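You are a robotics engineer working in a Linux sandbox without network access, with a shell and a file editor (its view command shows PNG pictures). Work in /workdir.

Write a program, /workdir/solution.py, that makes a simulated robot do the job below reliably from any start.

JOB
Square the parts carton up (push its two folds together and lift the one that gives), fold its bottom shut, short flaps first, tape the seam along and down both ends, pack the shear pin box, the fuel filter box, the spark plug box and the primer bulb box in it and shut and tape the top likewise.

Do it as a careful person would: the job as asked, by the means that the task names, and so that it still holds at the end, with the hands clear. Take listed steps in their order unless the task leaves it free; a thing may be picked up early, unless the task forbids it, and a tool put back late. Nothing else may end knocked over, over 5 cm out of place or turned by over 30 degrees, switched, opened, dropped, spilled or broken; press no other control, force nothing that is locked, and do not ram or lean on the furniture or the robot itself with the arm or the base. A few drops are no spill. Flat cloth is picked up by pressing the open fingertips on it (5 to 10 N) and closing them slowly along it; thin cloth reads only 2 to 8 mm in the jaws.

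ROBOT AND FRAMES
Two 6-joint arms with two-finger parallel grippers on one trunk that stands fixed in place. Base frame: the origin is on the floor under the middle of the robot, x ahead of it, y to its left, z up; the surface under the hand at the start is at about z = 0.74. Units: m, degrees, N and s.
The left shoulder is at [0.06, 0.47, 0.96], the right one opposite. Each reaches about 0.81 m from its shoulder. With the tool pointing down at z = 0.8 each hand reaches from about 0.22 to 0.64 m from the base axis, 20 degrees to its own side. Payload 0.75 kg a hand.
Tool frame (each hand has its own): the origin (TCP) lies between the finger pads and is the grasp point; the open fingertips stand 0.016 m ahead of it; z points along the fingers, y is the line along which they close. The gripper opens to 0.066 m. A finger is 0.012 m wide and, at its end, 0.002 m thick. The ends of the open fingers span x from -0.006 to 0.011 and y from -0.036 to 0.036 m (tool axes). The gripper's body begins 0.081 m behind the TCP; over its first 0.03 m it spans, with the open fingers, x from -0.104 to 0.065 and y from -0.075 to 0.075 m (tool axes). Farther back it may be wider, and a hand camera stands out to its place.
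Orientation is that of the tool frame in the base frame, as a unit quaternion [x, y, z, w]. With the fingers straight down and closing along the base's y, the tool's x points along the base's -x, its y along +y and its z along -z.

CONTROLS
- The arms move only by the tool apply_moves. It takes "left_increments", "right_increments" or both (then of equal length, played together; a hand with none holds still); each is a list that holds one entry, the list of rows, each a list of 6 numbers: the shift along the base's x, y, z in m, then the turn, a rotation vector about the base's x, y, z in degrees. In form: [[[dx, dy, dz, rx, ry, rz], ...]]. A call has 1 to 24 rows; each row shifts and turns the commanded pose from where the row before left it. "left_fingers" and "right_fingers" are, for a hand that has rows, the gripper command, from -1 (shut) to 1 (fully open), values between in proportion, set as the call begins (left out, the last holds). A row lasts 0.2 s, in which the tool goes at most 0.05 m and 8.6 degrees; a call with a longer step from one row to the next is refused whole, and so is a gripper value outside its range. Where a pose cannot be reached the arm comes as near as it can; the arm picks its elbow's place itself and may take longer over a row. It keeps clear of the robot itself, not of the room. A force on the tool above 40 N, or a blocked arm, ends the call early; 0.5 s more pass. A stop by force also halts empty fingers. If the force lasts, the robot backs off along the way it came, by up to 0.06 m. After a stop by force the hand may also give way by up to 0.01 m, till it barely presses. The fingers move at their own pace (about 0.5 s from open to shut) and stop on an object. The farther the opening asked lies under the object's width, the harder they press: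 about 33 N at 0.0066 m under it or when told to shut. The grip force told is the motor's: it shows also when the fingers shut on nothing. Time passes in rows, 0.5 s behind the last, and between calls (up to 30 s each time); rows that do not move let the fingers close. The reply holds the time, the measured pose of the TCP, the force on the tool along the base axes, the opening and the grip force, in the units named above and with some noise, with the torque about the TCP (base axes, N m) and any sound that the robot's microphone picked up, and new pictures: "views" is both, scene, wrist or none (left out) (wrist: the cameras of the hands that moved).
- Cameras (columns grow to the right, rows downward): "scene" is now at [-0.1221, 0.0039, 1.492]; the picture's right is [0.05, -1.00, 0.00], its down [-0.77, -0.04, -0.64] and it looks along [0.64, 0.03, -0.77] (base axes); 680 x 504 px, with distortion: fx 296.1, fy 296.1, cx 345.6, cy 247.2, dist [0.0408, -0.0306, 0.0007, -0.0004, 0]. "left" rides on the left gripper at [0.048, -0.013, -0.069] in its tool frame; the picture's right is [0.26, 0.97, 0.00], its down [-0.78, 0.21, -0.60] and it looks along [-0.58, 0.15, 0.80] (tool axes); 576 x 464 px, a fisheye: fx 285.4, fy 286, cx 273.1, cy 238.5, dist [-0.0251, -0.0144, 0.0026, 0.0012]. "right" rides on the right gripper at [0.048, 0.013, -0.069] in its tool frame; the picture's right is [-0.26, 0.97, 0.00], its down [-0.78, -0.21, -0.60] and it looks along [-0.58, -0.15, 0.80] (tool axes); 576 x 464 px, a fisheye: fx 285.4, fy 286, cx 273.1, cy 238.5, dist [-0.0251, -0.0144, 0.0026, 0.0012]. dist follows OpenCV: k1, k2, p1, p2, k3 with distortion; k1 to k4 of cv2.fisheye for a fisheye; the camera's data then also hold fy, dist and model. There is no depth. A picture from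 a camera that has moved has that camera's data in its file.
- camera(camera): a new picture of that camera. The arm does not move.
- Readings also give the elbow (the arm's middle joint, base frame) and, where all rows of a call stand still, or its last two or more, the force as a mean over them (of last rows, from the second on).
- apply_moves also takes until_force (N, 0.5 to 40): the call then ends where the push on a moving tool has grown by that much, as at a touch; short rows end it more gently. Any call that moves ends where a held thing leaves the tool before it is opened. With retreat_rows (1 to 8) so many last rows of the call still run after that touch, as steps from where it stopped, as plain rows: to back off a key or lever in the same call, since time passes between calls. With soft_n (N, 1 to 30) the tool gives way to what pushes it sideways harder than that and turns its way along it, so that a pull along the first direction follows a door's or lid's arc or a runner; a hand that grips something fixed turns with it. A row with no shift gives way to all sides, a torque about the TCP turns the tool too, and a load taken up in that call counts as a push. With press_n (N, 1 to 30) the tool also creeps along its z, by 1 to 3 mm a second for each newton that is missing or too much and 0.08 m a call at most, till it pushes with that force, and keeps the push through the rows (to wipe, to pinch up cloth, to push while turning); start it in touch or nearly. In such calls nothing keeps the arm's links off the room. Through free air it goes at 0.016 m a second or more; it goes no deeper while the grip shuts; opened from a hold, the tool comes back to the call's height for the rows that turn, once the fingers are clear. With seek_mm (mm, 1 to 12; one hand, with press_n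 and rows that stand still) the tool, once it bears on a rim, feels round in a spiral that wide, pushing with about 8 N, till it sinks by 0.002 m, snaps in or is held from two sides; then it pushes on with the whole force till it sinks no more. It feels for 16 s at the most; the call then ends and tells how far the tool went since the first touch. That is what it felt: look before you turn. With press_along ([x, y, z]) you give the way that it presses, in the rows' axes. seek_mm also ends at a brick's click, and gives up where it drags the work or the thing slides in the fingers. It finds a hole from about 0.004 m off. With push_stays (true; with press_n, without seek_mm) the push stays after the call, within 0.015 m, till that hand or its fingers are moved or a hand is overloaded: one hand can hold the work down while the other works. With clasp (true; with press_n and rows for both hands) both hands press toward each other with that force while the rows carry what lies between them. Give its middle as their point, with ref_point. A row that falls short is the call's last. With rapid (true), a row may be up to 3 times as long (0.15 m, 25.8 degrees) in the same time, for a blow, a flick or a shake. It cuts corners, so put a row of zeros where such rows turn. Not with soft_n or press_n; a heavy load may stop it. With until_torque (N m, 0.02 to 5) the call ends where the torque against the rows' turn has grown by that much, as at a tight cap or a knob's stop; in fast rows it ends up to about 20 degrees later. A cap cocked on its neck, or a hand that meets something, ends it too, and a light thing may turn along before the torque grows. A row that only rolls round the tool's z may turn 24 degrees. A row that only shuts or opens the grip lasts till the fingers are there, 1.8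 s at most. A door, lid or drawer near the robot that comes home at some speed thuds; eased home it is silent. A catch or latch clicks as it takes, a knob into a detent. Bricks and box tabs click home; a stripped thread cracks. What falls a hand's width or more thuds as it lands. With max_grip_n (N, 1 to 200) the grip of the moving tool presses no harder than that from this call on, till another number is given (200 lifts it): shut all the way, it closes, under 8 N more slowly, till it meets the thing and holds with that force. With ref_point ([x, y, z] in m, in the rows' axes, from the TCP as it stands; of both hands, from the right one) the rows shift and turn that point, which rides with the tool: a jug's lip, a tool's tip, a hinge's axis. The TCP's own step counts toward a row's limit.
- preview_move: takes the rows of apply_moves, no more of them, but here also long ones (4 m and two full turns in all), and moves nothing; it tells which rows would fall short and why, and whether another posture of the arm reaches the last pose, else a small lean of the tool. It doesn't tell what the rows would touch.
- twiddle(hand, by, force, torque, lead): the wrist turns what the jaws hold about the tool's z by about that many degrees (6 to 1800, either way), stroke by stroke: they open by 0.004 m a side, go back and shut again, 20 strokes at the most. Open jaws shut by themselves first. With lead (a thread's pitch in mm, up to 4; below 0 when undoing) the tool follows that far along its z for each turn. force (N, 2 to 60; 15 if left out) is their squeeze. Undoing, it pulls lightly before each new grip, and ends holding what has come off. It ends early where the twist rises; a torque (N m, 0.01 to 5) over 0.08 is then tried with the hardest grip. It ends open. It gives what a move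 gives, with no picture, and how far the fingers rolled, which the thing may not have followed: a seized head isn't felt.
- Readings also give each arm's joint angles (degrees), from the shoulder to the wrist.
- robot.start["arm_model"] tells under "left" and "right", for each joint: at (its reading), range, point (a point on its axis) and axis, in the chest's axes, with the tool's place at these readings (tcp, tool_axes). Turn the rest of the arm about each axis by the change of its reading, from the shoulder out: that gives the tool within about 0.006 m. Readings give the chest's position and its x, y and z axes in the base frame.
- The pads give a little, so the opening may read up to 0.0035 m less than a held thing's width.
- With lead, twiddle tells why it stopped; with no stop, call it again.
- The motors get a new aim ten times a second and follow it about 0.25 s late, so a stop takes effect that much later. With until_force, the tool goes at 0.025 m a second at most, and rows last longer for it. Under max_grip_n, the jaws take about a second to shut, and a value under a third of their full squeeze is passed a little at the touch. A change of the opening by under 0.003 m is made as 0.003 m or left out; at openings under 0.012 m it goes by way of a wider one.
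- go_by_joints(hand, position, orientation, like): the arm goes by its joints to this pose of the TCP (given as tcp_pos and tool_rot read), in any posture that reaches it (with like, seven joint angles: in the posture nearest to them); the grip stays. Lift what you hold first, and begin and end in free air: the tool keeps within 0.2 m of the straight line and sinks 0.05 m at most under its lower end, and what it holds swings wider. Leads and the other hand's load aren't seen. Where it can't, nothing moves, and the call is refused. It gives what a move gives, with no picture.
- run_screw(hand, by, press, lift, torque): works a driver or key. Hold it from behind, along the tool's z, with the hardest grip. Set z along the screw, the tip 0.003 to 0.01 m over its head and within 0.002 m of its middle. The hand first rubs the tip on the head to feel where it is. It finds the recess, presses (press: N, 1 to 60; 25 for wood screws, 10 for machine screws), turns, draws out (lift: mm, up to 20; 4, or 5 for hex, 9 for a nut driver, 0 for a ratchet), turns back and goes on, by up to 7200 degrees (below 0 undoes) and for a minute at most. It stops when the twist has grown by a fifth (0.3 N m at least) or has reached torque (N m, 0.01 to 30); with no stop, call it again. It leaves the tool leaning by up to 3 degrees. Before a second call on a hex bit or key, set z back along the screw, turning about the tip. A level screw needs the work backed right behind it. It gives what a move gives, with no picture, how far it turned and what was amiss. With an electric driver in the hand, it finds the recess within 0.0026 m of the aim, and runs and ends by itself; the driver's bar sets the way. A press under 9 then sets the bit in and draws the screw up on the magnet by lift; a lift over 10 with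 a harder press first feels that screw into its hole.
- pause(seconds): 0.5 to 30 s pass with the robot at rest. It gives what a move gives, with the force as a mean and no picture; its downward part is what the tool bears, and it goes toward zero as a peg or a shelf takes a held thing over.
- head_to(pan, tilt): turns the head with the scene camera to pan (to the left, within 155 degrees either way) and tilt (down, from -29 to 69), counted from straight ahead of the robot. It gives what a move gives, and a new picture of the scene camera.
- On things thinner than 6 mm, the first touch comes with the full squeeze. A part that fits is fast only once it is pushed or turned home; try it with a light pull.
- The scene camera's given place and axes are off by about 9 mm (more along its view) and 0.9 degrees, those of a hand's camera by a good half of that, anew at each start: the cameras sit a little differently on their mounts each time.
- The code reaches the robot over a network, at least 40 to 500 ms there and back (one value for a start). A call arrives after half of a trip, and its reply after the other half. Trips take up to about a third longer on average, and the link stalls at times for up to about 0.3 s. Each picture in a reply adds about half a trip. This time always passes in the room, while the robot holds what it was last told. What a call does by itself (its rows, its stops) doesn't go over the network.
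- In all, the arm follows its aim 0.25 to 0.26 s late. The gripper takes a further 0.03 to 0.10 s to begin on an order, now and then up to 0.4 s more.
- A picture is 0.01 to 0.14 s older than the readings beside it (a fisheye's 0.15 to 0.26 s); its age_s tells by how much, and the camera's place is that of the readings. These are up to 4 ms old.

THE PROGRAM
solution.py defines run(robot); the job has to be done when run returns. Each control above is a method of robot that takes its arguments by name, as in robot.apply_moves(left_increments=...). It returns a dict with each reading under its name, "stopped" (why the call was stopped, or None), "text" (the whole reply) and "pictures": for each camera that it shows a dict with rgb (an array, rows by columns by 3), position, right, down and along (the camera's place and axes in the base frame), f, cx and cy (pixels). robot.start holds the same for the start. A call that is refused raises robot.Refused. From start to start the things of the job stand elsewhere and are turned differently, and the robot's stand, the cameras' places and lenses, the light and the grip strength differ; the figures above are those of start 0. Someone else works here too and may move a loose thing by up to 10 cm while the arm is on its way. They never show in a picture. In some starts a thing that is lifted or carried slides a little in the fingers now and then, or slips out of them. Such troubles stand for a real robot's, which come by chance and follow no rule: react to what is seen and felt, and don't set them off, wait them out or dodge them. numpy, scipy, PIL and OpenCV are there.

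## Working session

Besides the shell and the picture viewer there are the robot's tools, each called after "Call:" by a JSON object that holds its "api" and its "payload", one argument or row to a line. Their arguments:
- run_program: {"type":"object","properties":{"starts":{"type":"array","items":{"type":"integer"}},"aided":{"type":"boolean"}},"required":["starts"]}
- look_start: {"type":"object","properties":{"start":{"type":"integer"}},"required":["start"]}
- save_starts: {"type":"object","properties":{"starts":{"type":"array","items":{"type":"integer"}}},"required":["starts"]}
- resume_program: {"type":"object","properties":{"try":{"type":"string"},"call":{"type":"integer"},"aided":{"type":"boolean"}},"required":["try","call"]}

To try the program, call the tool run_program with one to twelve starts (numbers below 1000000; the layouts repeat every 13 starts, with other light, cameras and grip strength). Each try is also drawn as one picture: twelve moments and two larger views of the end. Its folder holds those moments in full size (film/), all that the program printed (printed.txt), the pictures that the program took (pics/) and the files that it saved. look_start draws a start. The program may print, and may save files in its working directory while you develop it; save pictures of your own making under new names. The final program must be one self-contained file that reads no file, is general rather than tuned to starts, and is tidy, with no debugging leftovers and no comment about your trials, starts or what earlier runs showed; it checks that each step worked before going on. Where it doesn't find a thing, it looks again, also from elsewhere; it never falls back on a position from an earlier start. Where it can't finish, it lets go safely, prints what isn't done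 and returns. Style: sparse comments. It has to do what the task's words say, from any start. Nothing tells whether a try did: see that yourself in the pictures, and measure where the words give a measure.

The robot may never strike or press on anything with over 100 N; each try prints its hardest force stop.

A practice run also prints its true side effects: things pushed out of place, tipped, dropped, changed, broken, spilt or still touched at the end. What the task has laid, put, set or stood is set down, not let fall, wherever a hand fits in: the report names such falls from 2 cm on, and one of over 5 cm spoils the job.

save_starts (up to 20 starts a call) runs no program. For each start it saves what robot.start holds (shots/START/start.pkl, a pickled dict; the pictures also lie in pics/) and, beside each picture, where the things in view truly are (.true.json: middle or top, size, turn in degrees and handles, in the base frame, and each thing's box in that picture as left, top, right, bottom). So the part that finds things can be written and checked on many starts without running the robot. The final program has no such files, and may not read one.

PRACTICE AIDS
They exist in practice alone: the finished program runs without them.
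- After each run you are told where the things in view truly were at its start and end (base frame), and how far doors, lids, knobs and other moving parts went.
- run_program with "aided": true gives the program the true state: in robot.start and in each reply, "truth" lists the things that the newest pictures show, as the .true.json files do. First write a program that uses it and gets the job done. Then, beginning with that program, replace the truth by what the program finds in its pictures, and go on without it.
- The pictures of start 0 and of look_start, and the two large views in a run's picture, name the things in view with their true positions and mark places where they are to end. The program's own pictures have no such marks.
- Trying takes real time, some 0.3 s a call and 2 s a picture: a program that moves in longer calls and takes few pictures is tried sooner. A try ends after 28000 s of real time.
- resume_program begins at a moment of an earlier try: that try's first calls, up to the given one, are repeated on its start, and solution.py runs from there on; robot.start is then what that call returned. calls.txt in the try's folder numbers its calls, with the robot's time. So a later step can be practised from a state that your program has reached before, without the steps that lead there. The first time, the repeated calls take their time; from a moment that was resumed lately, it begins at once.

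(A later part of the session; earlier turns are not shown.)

View /workdir/tmp/m.png

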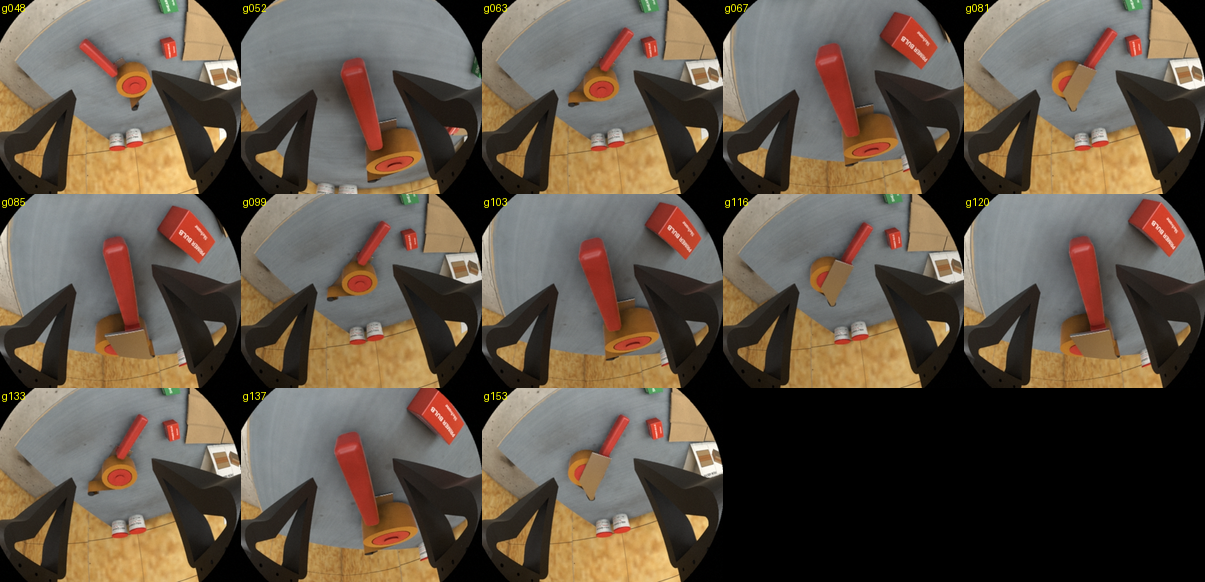

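```bash
cd /workdir; cat dev/cfg.json; wc -l dev/*.py
```

```text
{"pre":"import x6; x6.go(b,S)","stop":0}
    75 dev/ba.py
    70 dev/bot.py
    17 dev/build.py
    18 dev/chk.py
    22 dev/chk2.py
   498 dev/core.py
     5 dev/data.py
    68 dev/dbg.py
    36 dev/design.py
   164 dev/drive.py
    71 dev/dry2.py
    31 dev/e.py
     9 dev/e1.py
    23 dev/e10.py
    27 dev/e11.py
    10 dev/e12.py
    24 dev/e13.py
    29 dev/e14.py
    20 dev/e15.py
    37 dev/e16.py
    32 dev/e17.py
    15 dev/e18.py
    48 dev/e19.py
    27 dev/e2.py
    57 dev/e20.py
    12 dev/e21.py
    50 dev/e22.py
     6 dev/e23.py
     8 dev/e3.py
    27 dev/e4.py
    19 dev/e5.py
    45 dev/e6.py
    10 dev/e7.py
    23 dev/e8.py
    39 dev/e9.py
     4 dev/ed.py
    22 dev/exp_cal.py
    33 dev/fit1.py
    25 dev/fit2.py
    14 dev/fit3.py
    27 dev/fit4.py
   329 dev/job.py
    82 dev/kin.py
   302 dev/plan.py
   448 dev/see.py
    13 dev/t1.py
    15 dev/t10.py
    13 dev/t11.py
    14 dev/t12.py
    16 dev/t13.py
     5 dev/t14.py
    14 dev/t15.py
    22 dev/t16.py
     6 dev/t17.py
    16 dev/t18.py
    28 dev/t19.py
    11 dev/t2.py
    16 dev/t20.py
    10 dev/t21.py
    22 dev/t22.py
    14 dev/t23.py
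    22 dev/t24.py
    10 dev/t25.py
     5 dev/t26.py
    20 dev/t27.py
     7 dev/t28.py
    17 dev/t29.py
    11 dev/t3.py
     4 dev/t30.py
    15 dev/t31.py
    14 dev/t32.py
     7 dev/t4.py
    10 dev/t5.py
    13 dev/t6.py
     8 dev/t7.py
     3 dev/t8.py
    24 dev/t9.py
    21 dev/top.py
    16 dev/unfold.py
   655 dev/work.py
    19 dev/x1.py
     1 dev/x2.py
     5 dev/x3.py
    36 dev/x4.py
     6 dev/x5.py
    14 dev/x6.py
    17 dev/x7.py
  4173 total
```

```bash
cd /workdir; cat dev/see.py
```

```text
from dataclasses import dataclass, replace
from itertools import product
from scipy.optimize import minimize
from core import *

# ---------------------------------------------------------------- shapes

BOXES = {'shear pin box': ('green', (.066, .044, .024)), 'fuel filter box': ('yellow', (.075, .040, .036)),
         'spark plug box': ('blue', (.090, .026, .026)), 'primer bulb box': ('red', (.052, .036, .032))}
LONG, WIDE, HIGH, FLAP = .104, .074, .048, .07
TABLE_HALF = vec(.38, .69, .3)
RANGES = {'alpha': (0, 135), 'short': (-20, 100), 'left': (-100, 92), 'right': (-100, 92)}
CORNERS = np.array(list(product((-1, 1), repeat=3)), float)


@dataclass
class Block:
    c: np.ndarray
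    R: np.ndarray
    half: np.ndarray

    @property
    def yaw(self):
        return heading(self.R[:, 0])

    @property
    def upright(self):
        return self.half[2] > self.half[:2].min() + .005

    def corners(self):
        return self.c + CORNERS * self.half @ self.R.T

    def turned(self, angle):
        return replace(self, R=rot(Z, angle) @ self.R)

    def tipped(self, angle):
        """Rolled about its first axis, and still on the level that it stood on."""
        R = self.R @ rot(X, angle)
        return Block(self.c + (np.abs(R[2]) @ self.half - self.half[2]) * Z, R, self.half)

    def quarters(self):
        """The same block, with its first axis pointing to each of its four sides."""
        return [Block(self.c, rot(Z, 90 * k) @ self.R, self.half[[k % 2, 1 - k % 2, 2]]) for k in range(4)]

    def near(self, other, within, angle):
        return norm(self.c - other.c) < within and abs(wrap(self.yaw - other.yaw)) < angle

    def distance(self, points):
        d = np.abs((points - self.c) @ self.R) - self.half
        return norm(np.maximum(d, 0)) + np.minimum(d.max(-1), 0)


@dataclass
class Gun(Block):
    """Its place is that of the gun lying on its side plate, or, if it is flipped, of one with the same handle."""
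    flipped: bool = False


@dataclass
class Carton:
    """The tube of four walls: lying on a long wall, standing on its flaps, or sitting on its shut bottom."""
    stance: str
    table: float
    x: float
    y: float
    yaw: float
    alpha: float = 90
    short: float = 0
    left: float = 0
    right: float = 0

    @property
    def c(self):
        rise = {'lying': .004 + .07 * sind(self.alpha), 'standing': .119, 'sitting': .05}[self.stance]
        return vec(self.x, self.y, self.table + rise)

    @property
    def R(self):
        """Along the long walls, across them, and along the tube toward the end that is worked on."""
        return rot(Z, self.yaw) @ rot(X, 90 * (self.stance == 'lying'))

    @property
    def top(self):
        return self.c + HIGH * Z

    def near(self, place, within=.015, angle=6):
        return norm(self.c[:2] - place[:2]) < within and abs(wrap(self.yaw - place[2])) < angle

    def panels(self):
        b = vec(cosd(self.alpha), sind(self.alpha), 0)
        across, below = vec(b[1], -b[0], 0), 90 * (self.stance == 'sitting')
        out = []
        for mid, half, inward, hinge, angle in ((LONG * X, WIDE * b, -across, HIGH - .004, self.short),
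                                                (-LONG * X, WIDE * b, across, HIGH - .004, self.short),
                                                (WIDE * b, LONG * X, -Y, HIGH, self.left),
                                                (-WIDE * b, LONG * X, Y, HIGH, self.right)):
            ends = np.array([half, -half])
            out.append(mid + np.r_[ends + hinge * Z, ends[::-1] - hinge * Z])
            for s, bend in ((1, angle), (-1, below)):
                root = mid + .95 * ends + s * hinge * Z
                out.append(np.r_[root, root[::-1] + FLAP * (s * cosd(bend) * Z + sind(bend) * inward)])
        return self.c + np.array(out) @ self.R.T

    def bounds(self):
        local = self.panels().reshape(-1, 3) @ self.R
        return Block(self.R @ (local.max(0) + local.min(0)) / 2, self.R, np.ptp(local, axis=0) / 2)


def flat_carton(x, y, yaw, z):
    return [Block(vec(x, y, z + .004), rot(Z, yaw), vec(.171, .117, .004)).corners()]


def lying_gun(x, y, yaw, z, flipped=False):
    return [vec(x, y, z + .029) + part @ rot(Z, yaw).T for part in (RED_WHEN_FLIPPED if flipped else GUN_PARTS)]


def ring(r, n=14):
    return r * np.array([[cosd(a), sind(a), 0] for a in np.arange(n) * 360 / n])


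ROLL, ROLLER, HANDLE = vec(.037, .0105, 0), vec(.141, -.05, 0), vec(-.0936, -.018, 0)
GUN_PARTS = [ROLL + np.r_[ring(.052) - .024 * Z, ring(.052) + .024 * Z], HANDLE + CORNERS * (.06, .0115, .013)]
RED_WHEN_FLIPPED = [vec(.037, -.0465, .022) - ring(.036)[:8], GUN_PARTS[1]]


# ---------------------------------------------------------------- vision

# direction in the plane of log(red / green) and log(green / blue), its spread, and the least saturation
HUES = {'card': (57, 15, .18), 'tape': (59, 12, .68), 'green': (143, 25, .3), 'yellow': (79, 11, .65),
        'blue': (228, 28, .22), 'red': (16, 21, .5), 'gun': (34, 38, .5)}


def colours(rgb, table):
    """Hue, saturation and brightness, measured against the table's colour."""
    level = np.log((rgb.astype(np.float32) + 8) / (np.float32(table) + 8))
    u, v = level[..., 0] - level[..., 1], level[..., 1] - level[..., 2]
    return np.degrees(np.arctan2(v, u)), np.hypot(u, v), np.exp(level.max(-1))


def evidence(rgb, table, kind):
    """From -1 to 1: whether each pixel has this kind of colour. Dark and glaring pixels tell nothing."""
    hue, strength, light = colours(rgb, table)
    if kind == 'table':
        return np.clip(np.minimum((.1 - strength) / .03, (.2 - np.abs(np.log(light))) / .05), -1, 1)
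    centre, spread, least = HUES[kind]
    w = np.clip(np.minimum((spread - np.abs(wrap(hue - centre))) / 4, (strength / least - 1) / .3), -1, 1)
    telling = strength < 1.5 * least if kind == 'card' else (light < 1.4) | (strength > least)
    return w * np.where(w > 0, light > .42, (light > .62) & telling)


class Sight:
    """A picture straightened around a point, with each pixel's evidence for one kind of colour."""
    SIZE = 280

    def __init__(self, view, centre, radius, kind, scene):
        self.p, self.R = view.p, frame(centre - view.p, view.R[:, 0])
        self.k = self.SIZE / 2 / min(radius / norm(centre - view.p), 1.3)
        g = (np.arange(self.SIZE) - self.SIZE / 2) / self.k
        rays = np.dstack([*np.meshgrid(g, g), np.ones((self.SIZE,) * 2)]) @ self.R.T
        rgb, clear = scene.sample(view, self.p + rays)
        self.w = (evidence(rgb, scene.colour[view.hand], kind) * clear).astype(np.float32)
        if kind in ('card', 'gun'):
            self.w *= scene.backs(self.p, rays, kind) | (self.w < 0)

    def mask(self, solids):
        mask = np.zeros(self.w.shape, np.uint8)
        for corners in solids:
            c = (corners - self.p) @ self.R
            u = (c[:, :2] / np.maximum(c[:, 2:], .02) * self.k + self.SIZE / 2) * 16
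            cv2.fillConvexPoly(mask, cv2.convexHull(u.astype(np.int32)), 1, cv2.LINE_8, 4)
        return mask

    def score(self, solids):
        mask = self.mask(solids)
        return cv2.mean(self.w, mask)[0] * cv2.countNonZero(mask)


def fit(sights, shape, guesses, scale, start=None):
    """Parameters for which the outlines of shape(*parameters) best cover the evidence."""
    def cost(t):
        solids = shape(*t * scale)
        return -sum(s.score(solids) for s in sights)

    def descend(t, size, rounds):
        simplex = t + size * np.r_[np.zeros((1, len(t))), np.eye(len(t))]
        return minimize(cost, t, method='Nelder-Mead',
                        options=dict(initial_simplex=simplex, xatol=.02, fatol=2, maxfev=rounds * len(t))).x

    scale = np.array(scale, float)
    best = min((descend(np.array(g) / scale, 1, 25) for g in guesses), key=cost)
    for size in (-1, .4, -.2):
        best = descend(best, size, 50)
    return best * scale


def agreement(sights, solids):
    """Share of the evidence in and just round the outlines that they explain, and how much of them is seen."""
    hit = miss = seen = area = 0
    for s in sights:
        mask = s.mask(solids) > 0
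        rim = (cv2.dilate(mask.astype(np.uint8), np.ones((25, 25))) > 0) & ~mask
        hit += np.maximum(s.w[mask], 0).sum()
        miss += np.maximum(-s.w[mask], 0).sum() + np.maximum(s.w[rim], 0).sum()
        seen = max(seen, np.abs(s.w[mask]).sum() / (mask.sum() + 1))
    return hit / (hit + miss + 1), seen


class Scene:
    """What the hand cameras have found on the table."""
    carton = gun = handled = None
    CELL = .004
    GRID = np.dstack([*np.meshgrid(np.arange(.1, 1.2, CELL), np.arange(-1, 1, CELL), indexing='ij')])

    def __init__(self, views, points):
        self.z, self.boxes = .745, {}
        self.clear = {h: cv2.erode(clear_pixels([v for v in views if v.hand == h]).astype(np.uint8), np.ones((7, 7)))
                      for h in HANDS}
        self.find_leaflet(points)
        self.find_table(views)

    def solids(self):
        return [self.table, self.leaflet, self.carton.bounds(), *self.loose()]

    def loose(self, but=None):
        """The gun and the boxes, without the one that is being handled."""
        things = [(name, box) for name, box in self.boxes.items()]
        if self.gun:
            things += [('tape gun', Block(self.gun.c + self.gun.R @ c, self.gun.R, half))
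                       for c, half in ((HANDLE, vec(.062, .013, .016)), (.07 * X, vec(.085, .063, .029)))]
        return [block for name, block in things if name not in (self.handled, but)]

    def sample(self, view, points):
        u = view.project(points).astype(np.float32)
        return cv2.remap(view.rgb, u, None, cv2.INTER_LINEAR), cv2.remap(self.clear[view.hand], u, None, cv2.INTER_NEAREST)

    def evidence(self, view, points, kind):
        rgb, clear = self.sample(view, points)
        return evidence(rgb, self.colour[view.hand], kind) * clear

    def level(self, height):
        return np.dstack([self.GRID, np.full(self.GRID.shape[:2], self.z + height)])

    def plan(self, views, kind, height):
        """Mean evidence for a colour on a level over the table, as a map."""
        w = np.array([self.evidence(v, self.level(height), kind) for v in views])
        return w.sum(0) / (np.abs(w).sum(0) + .3)

    def blobs(self, mask, width):
        """Centre, size and heading of the patches that are this wide, largest first."""
        n = int(width / self.CELL) | 1
        mask = cv2.morphologyEx(mask.astype(np.uint8), cv2.MORPH_OPEN, cv2.getStructuringElement(cv2.MORPH_ELLIPSE, (n, n)))
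        found = []
        for outline in sorted(cv2.findContours(mask, cv2.RETR_EXTERNAL, cv2.CHAIN_APPROX_SIMPLE)[0],
                              key=cv2.contourArea, reverse=True):
            c, size, angle = cv2.minAreaRect(self.GRID[outline[:, 0, 1], outline[:, 0, 0]].astype(np.float32))
            found.append((vec(*c), vec(max(size), min(size)), angle + 90 * (size[0] < size[1])))
        return found

    def inland(self, points):
        """How far inside the table's edge."""
        return (self.table.half - np.abs((points - self.table.c) @ self.table.R))[..., :2].min(-1)

    def off_flat(self, points):
        """How far beside the carton; under zero is on it while it lies flat."""
        if self.carton.alpha:
            return np.maximum(self.carton.bounds().distance(points), 0)
        return Block(self.carton.c, rot(Z, self.carton.yaw), vec(.171, .117, 1)).distance(points)

    def resting(self, x, y, yaw, half):
        return Block(vec(x, y, self.z + half[2] + .008 * (self.off_flat(vec(x, y, self.z)) < 0)), rot(Z, yaw), half)

    def behind_leaflet(self, eye, rays):
        sheet = self.leaflet
        far = (sheet.c - eye) @ sheet.R[:, 0] / (rays @ sheet.R[:, 0] + 1e-12)
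        return (far > 0) & (sheet.distance(eye + rays * far[..., None]) < .012)

    def backs(self, eye, rays, kind):
        """Which rays have the bare table behind them, not something of a like colour."""
        def on_level(height):
            return eye + rays * ((self.z + height - eye[2]) / np.minimum(rays[..., 2:], -1e-3))

        plain = (self.inland(on_level(0)) > .008) & ~self.behind_leaflet(eye, rays)
        if self.gun and kind != 'gun':
            plain &= norm(on_level(.025) - self.gun.c - self.gun.R @ vec(.06, 0, 0)) > .105
        return plain

    def sights(self, views, centre, radius, kind, most=6):
        sights = [Sight(v, centre, radius, kind, self) for v in views
                  if unit(centre - v.p) @ v.R[:, 2] > .45]
        return sorted(sights, key=lambda s: -np.abs(s.w[70:210, 70:210]).mean() * s.R[2, 2] ** 2 / (.2 + norm(centre - s.p)))[:most]

    def find_table(self, views):
        points, sheet = self.level(0)[::3, ::3], self.leaflet
        near = (sheet.distance(points) < .25) & ((points - sheet.c) @ sheet.R[:, 0] < 0)
        self.colour = {}
        for h in HANDS:
            seen = [self.sample(v, points) for v in views if v.hand == h]
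            rgb = np.concatenate([rgb[(clear > 0) & near] for rgb, clear in seen])
            rgb = rgb[rgb.max(1) < 1.4 * rgb.min(1)]
            colour = max(rgb[::len(rgb) // 60], key=lambda c: evidence(rgb[::4], c, 'table').sum())
            for _ in range(3):
                colour = np.median(rgb[evidence(rgb, colour, 'table') > 0], 0)
            self.colour[h] = colour
        cells, w = self.GRID[::2, ::2].reshape(-1, 2), self.plan(views, 'table', 0)[::2, ::2].ravel() + .2

        def cost(t):
            inside = TABLE_HALF[:2] - np.abs((cells - t[:2]) @ rot(Z, t[2] * 100)[:2, :2])
            return -w @ np.clip(inside.min(1) / .016 + .5, 0, 1)

        t = min((minimize(cost, np.r_[sheet.c[:2], (sheet.yaw + k) / 100], method='Powell',
                          options=dict(xtol=1e-3, direc=.03 * np.eye(3))) for k in (-15, 15)), key=lambda r: r.fun).x
        self.table = Block(vec(*t[:2], self.z - TABLE_HALF[2]), rot(Z, t[2] * 100), TABLE_HALF)

    def find_leaflet(self, points):
        """The printed sheet that leans back by 30 degrees behind the work."""
        p = points[(norm(points[:, :2]) < 1.2) & (np.abs(points[:, 2] - self.z - .14) < .12)]

        def on_sheet(yaw):
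            R = rot(Z, yaw) @ rot(Y, 30)
            local = (p - self.z * Z) @ R
            for axis, width in ((0, .012), (1, .42)):
                within = np.abs(local[:, axis] - local[:, axis, None] - width / 2) <= width / 2
                local = local[within[within.sum(1).argmax()]]
            return local, R

        local, R = max(map(on_sheet, range(-120, 120)), key=lambda found: len(found[0]))
        if len(local) < 30:
            raise Failed('the leaflet is not found')
        depth = np.median(local[:, 0])
        centre = vec(depth, (local[:, 1].min() + local[:, 1].max()) / 2, .153 + depth * np.tan(np.radians(30)))
        self.leaflet = Block(self.z * Z + R @ centre, R, vec(.003, .213, .153))

    def open_table(self):
        points = self.level(0)
        local = (points - self.leaflet.c) @ self.leaflet.R
        return (self.inland(points) > -.02) & ((local[..., 0] < -.005) | (np.abs(local[..., 1]) > .23))

    def find_flat(self, views):
        """The flat carton, its yaw pointing to the fold that lifts, and the table's height under it."""
        for c, size, yaw in self.blobs((self.plan(views, 'card', .01) > 0) & self.open_table(), .08):
            sights = self.sights(views, vec(*c, self.z), .28, 'card', 8)
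            x, y, yaw, z = fit(sights, flat_carton, [(*c, yaw, self.z)], (.01, .01, 3, .005))
            share, seen = agreement(sights, flat_carton(x, y, yaw, z))
            if share < .85 or seen < .4:
                continue
            e, n, _ = rot(Z, yaw).T
            across = np.r_[-.11:-.055:.004, .055:.11:.004]
            points = vec(x, y, z + .008) + np.r_[-.06:.0601:.001][:, None, None] * e + across[:, None] * n
            shades = [rgb.mean((1, 2)) for rgb, clear in (self.sample(v, points) for v in views) if clear.all()]
            shade = sum(s / np.median(s) for s in shades)
            slot_ahead = shade[80:100].min() < shade[20:40].min()
            return Carton('lying', z, x, y, wrap(yaw + 180 * slot_ahead), alpha=0)

    def fit_carton(self, views, guess, *free):
        """The carton near a guess, with some angles left free, and how well it explains the pictures."""
        names = ('x', 'y', 'yaw', *dict.fromkeys(free))

        def carton(*values):
            return replace(guess, **{k: np.clip(v, *RANGES.get(k, (-999, 999))) for k, v in zip(names, values)})

        def shape(*values):
            if guess.alpha == 0 and not free:
                return flat_carton(*values, self.z)
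            return carton(*values).panels()

        sights = self.sights(views, guess.c, .3, 'card')
        values = fit(sights, shape, [[getattr(guess, k) for k in names]], (.012, .012, 6, 12, 12, 12, 12)[:len(names)])
        share, seen = agreement(sights, shape(*values))
        return carton(*values), share * (seen > .3)

    def fit_gun(self, views, guess, flipped=False):
        """The gun near a guess, if the outline fits and the handle is red."""
        sights = self.sights(views, vec(*guess[:2], self.z + .03), .24, 'red' if flipped else 'gun')
        x, y, yaw = fit(sights, lambda *t: lying_gun(*t, self.z, flipped), [guess], (.01, .01, 4))
        share, seen = agreement(sights, lying_gun(x, y, yaw, self.z, flipped))
        gun = Gun(vec(x, y, self.z + .029), rot(Z, yaw), vec(.154, .063, .029), flipped)
        handle = gun.c + (HANDLE + np.arange(-.05, .05, .004)[None, :, None] * X) @ gun.R.T
        red = max(self.evidence(v, handle, 'red').mean() for v in views)
        return gun if share > .7 and seen > .3 and red > .2 else None

    def find_gun(self, views):
        def about_roll(x, y, yaw):
            return (*(vec(x, y, 0) - rot(Z, yaw) @ ROLL)[:2], yaw)

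        for c, size, yaw in self.blobs((self.plan(views, 'red', .035) > 0) & self.open_table(), .016):
            for head in (yaw, yaw + 180) if self.gun and size[0] > .09 else ():
                gun = self.fit_gun(views, (*(vec(*c, 0) - rot(Z, head) @ HANDLE)[:2], head), True)
                if gun:
                    return gun
        spots = [c for c, _, _ in self.blobs((self.plan(views, 'gun', .04) > 0) & self.open_table(), .06)]
        for c in sorted(spots, key=lambda c: norm(c - self.gun.c[:2]) if self.gun else 0):
            sights = self.sights(views, vec(*c, self.z + .03), .24, 'gun')
            c = fit(sights, lambda x, y: lying_gun(*about_roll(x, y, 0), self.z)[:1], [c], (.02, .02))
            gun = self.fit_gun(views, max((about_roll(*c, yaw) for yaw in range(-180, 180, 5)),
                                          key=lambda g: sum(s.score(lying_gun(*g, self.z)) for s in sights)))
            if gun:
                return gun

    def find_box(self, name, views):
        kind, size = BOXES[name]
        mask = cv2.morphologyEx((self.plan(views, kind, .022) > 0).astype(np.uint8), cv2.MORPH_CLOSE, np.ones((3, 3))) & self.open_table()
        if self.gun:
            mask &= np.minimum(norm(self.level(.029) - self.gun.c - self.gun.R @ ROLL) - .055,
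                               Block(self.gun.c + self.gun.R @ HANDLE, self.gun.R, vec(.07, .022, 1)).distance(self.level(0))) > 0
        found = []
        for c, extent, yaw in self.blobs(mask, .012)[:3]:
            sights = self.sights(views, vec(*c, self.z + .015), .085, kind, 4)
            for order, doubt in (((0, 1, 2), 0), ((0, 2, 1), .08), ((1, 2, 0), .12)):
                half = np.array(size)[list(order)] / 2
                box = self.resting(*fit(sights, lambda *t: [self.resting(*t, half).corners()],
                                        [(*c, yaw + k) for k in (0, 60, 120)], (.006, .006, 15)), half)
                share, seen = agreement(sights, [box.corners()])
                strayed = name in self.boxes and norm(box.c - self.boxes[name].c) > .15
                found.append((share * (seen > .3) - doubt - .15 * strayed, box))
        share, box = max(found, key=lambda f: f[0], default=(0, None))
        return box if share > .6 else None

    def tape_on(self, views, start, along, normal, length):
        """For every 2 mm of a line on the carton, whether it is redder than the card to its sides."""
        across = np.array([-.047, 0, .047])[:, None] + np.r_[-.008:.009:.002]
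        points = start + np.arange(0, length, .002)[:, None, None] * along + across.reshape(-1, 1) * np.cross(along, normal)
        found = np.zeros(len(points), bool)
        for view in views:
            if unit(view.p - points.mean((0, 1))) @ normal > .3:
                rgb, clear = self.sample(view, points)
                red = np.where(clear, np.log(cv2.blur(rgb, (1, 3)) + 8.) @ (1, -1, 0), np.nan)
                left, middle, right = red.reshape(-1, *across.shape).mean(2).T
                found |= middle - np.fmax(left, right) > .04
        return found

    def is_packed(self, name, views, box):
        """Whether a good part of a box's top shows within the carton's walls; yellow may be burnt out to white."""
        kind, points = BOXES[name][0], self.level(box.c[2] + box.half[2] - self.z)
        points = points[Block(self.carton.c, self.carton.R, vec(LONG - .01, WIDE - .006, 1)).distance(points) < 0][None]
        shown = np.zeros(points.shape[:2], bool)
        for view in views:
            shown |= self.evidence(view, points, kind) > 0
            shown |= (kind == 'yellow') & (self.sample(view, points)[0][..., :2].min(-1) > 225)
        return shown.sum() * self.CELL ** 2 > box.half[0] * box.half[1]

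    def find_held(self, name, view, box):
        """A box between the fingers, which may have slid along them."""
        def block(x, z):
            return replace(box, c=box.c + view.tool[1] @ vec(x, 0, z))

        sights = [Sight(view, box.c, .075, BOXES[name][0], self)]
        x, z = fit(sights, lambda *t: [block(*t).corners()], [(0, 0)], (.005, .004))
        return block(x, z) if abs(z) < .016 and agreement(sights, [block(x, z).corners()])[0] > .6 else None
```

```bash
cd /workdir; cat dev/x7.py; cat dev/x6.py
```

```text
from drive import *
from PIL import Image
import sys
def shares(sc,views):
    o=[]
    for c,size,yaw in sc.blobs((sc.plan(views,'red',.035)>0)&sc.open_table(),.016):
        if size[0]>.09:
            for head in (yaw,yaw+180):
                g=(*(vec(*c,0)-rot(Z,head)@HANDLE)[:2],head); s=sc.sights(views,vec(*g[:2],sc.z+.03),.24,'red')
                t=fit(s,lambda *t:lying_gun(*t,sc.z,True),[g],(.01,.01,4)); a=agreement(s,lying_gun(*t,sc.z,True))
                o.append((round(size[0],2),*np.round(t,3)[:2].tolist(),round(wrap(t[2])),round(float(a[0]),2),round(float(a[1]),2)))
    return o
if __name__=='__main__':
  L=looks(sys.argv[1])
  for n,(vs,sc) in L.items():
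    if n>46 and len(vs)==1 and vs[0].hand=='right' and vs[0].rgb is not None:
        Image.fromarray(vs[0].rgb).save(f'../tmp/g{n:03d}.png'); print(n,shares(sc,vs),sc.gun.c[:2].round(3),round(sc.gun.yaw),sc.gun.flipped)
from drive import *
import drive
def go(b,S):
    b.get_ready(); P=b.plan
    b.bring_gun(P.rest,.018,6); ways=[(back,(roll,back)) for roll in (-180,180) for back in (0,.05,.1,.15)]
    _p=Robot.play
    def p(self,tracks,*a,**k):
        _p(self,tracks,*a,**k)
        if self is b and any(f.function=='turn_gun_over' for f in inspect.stack(0)[1:3]):
            shot(b,'over'); log(b.api.n,b.api.fresh.get('red tape gun',b.api.fresh.get('tape gun')),round(b.width('right')*1e3,1),b.reply['right_force'])
    Job.play=p
    w=best(b.scene,Motions.turn_gun_over,ways); log('way',w); b.turn_gun_over(*w)
    g=b.see_gun(); log('seen',g.c,g.yaw,g.flipped)
    b.bring_gun(P.rest,.018,6); g=b.scene.gun; log('end',g.c,g.yaw,g.flipped); shot(b,'end')
```

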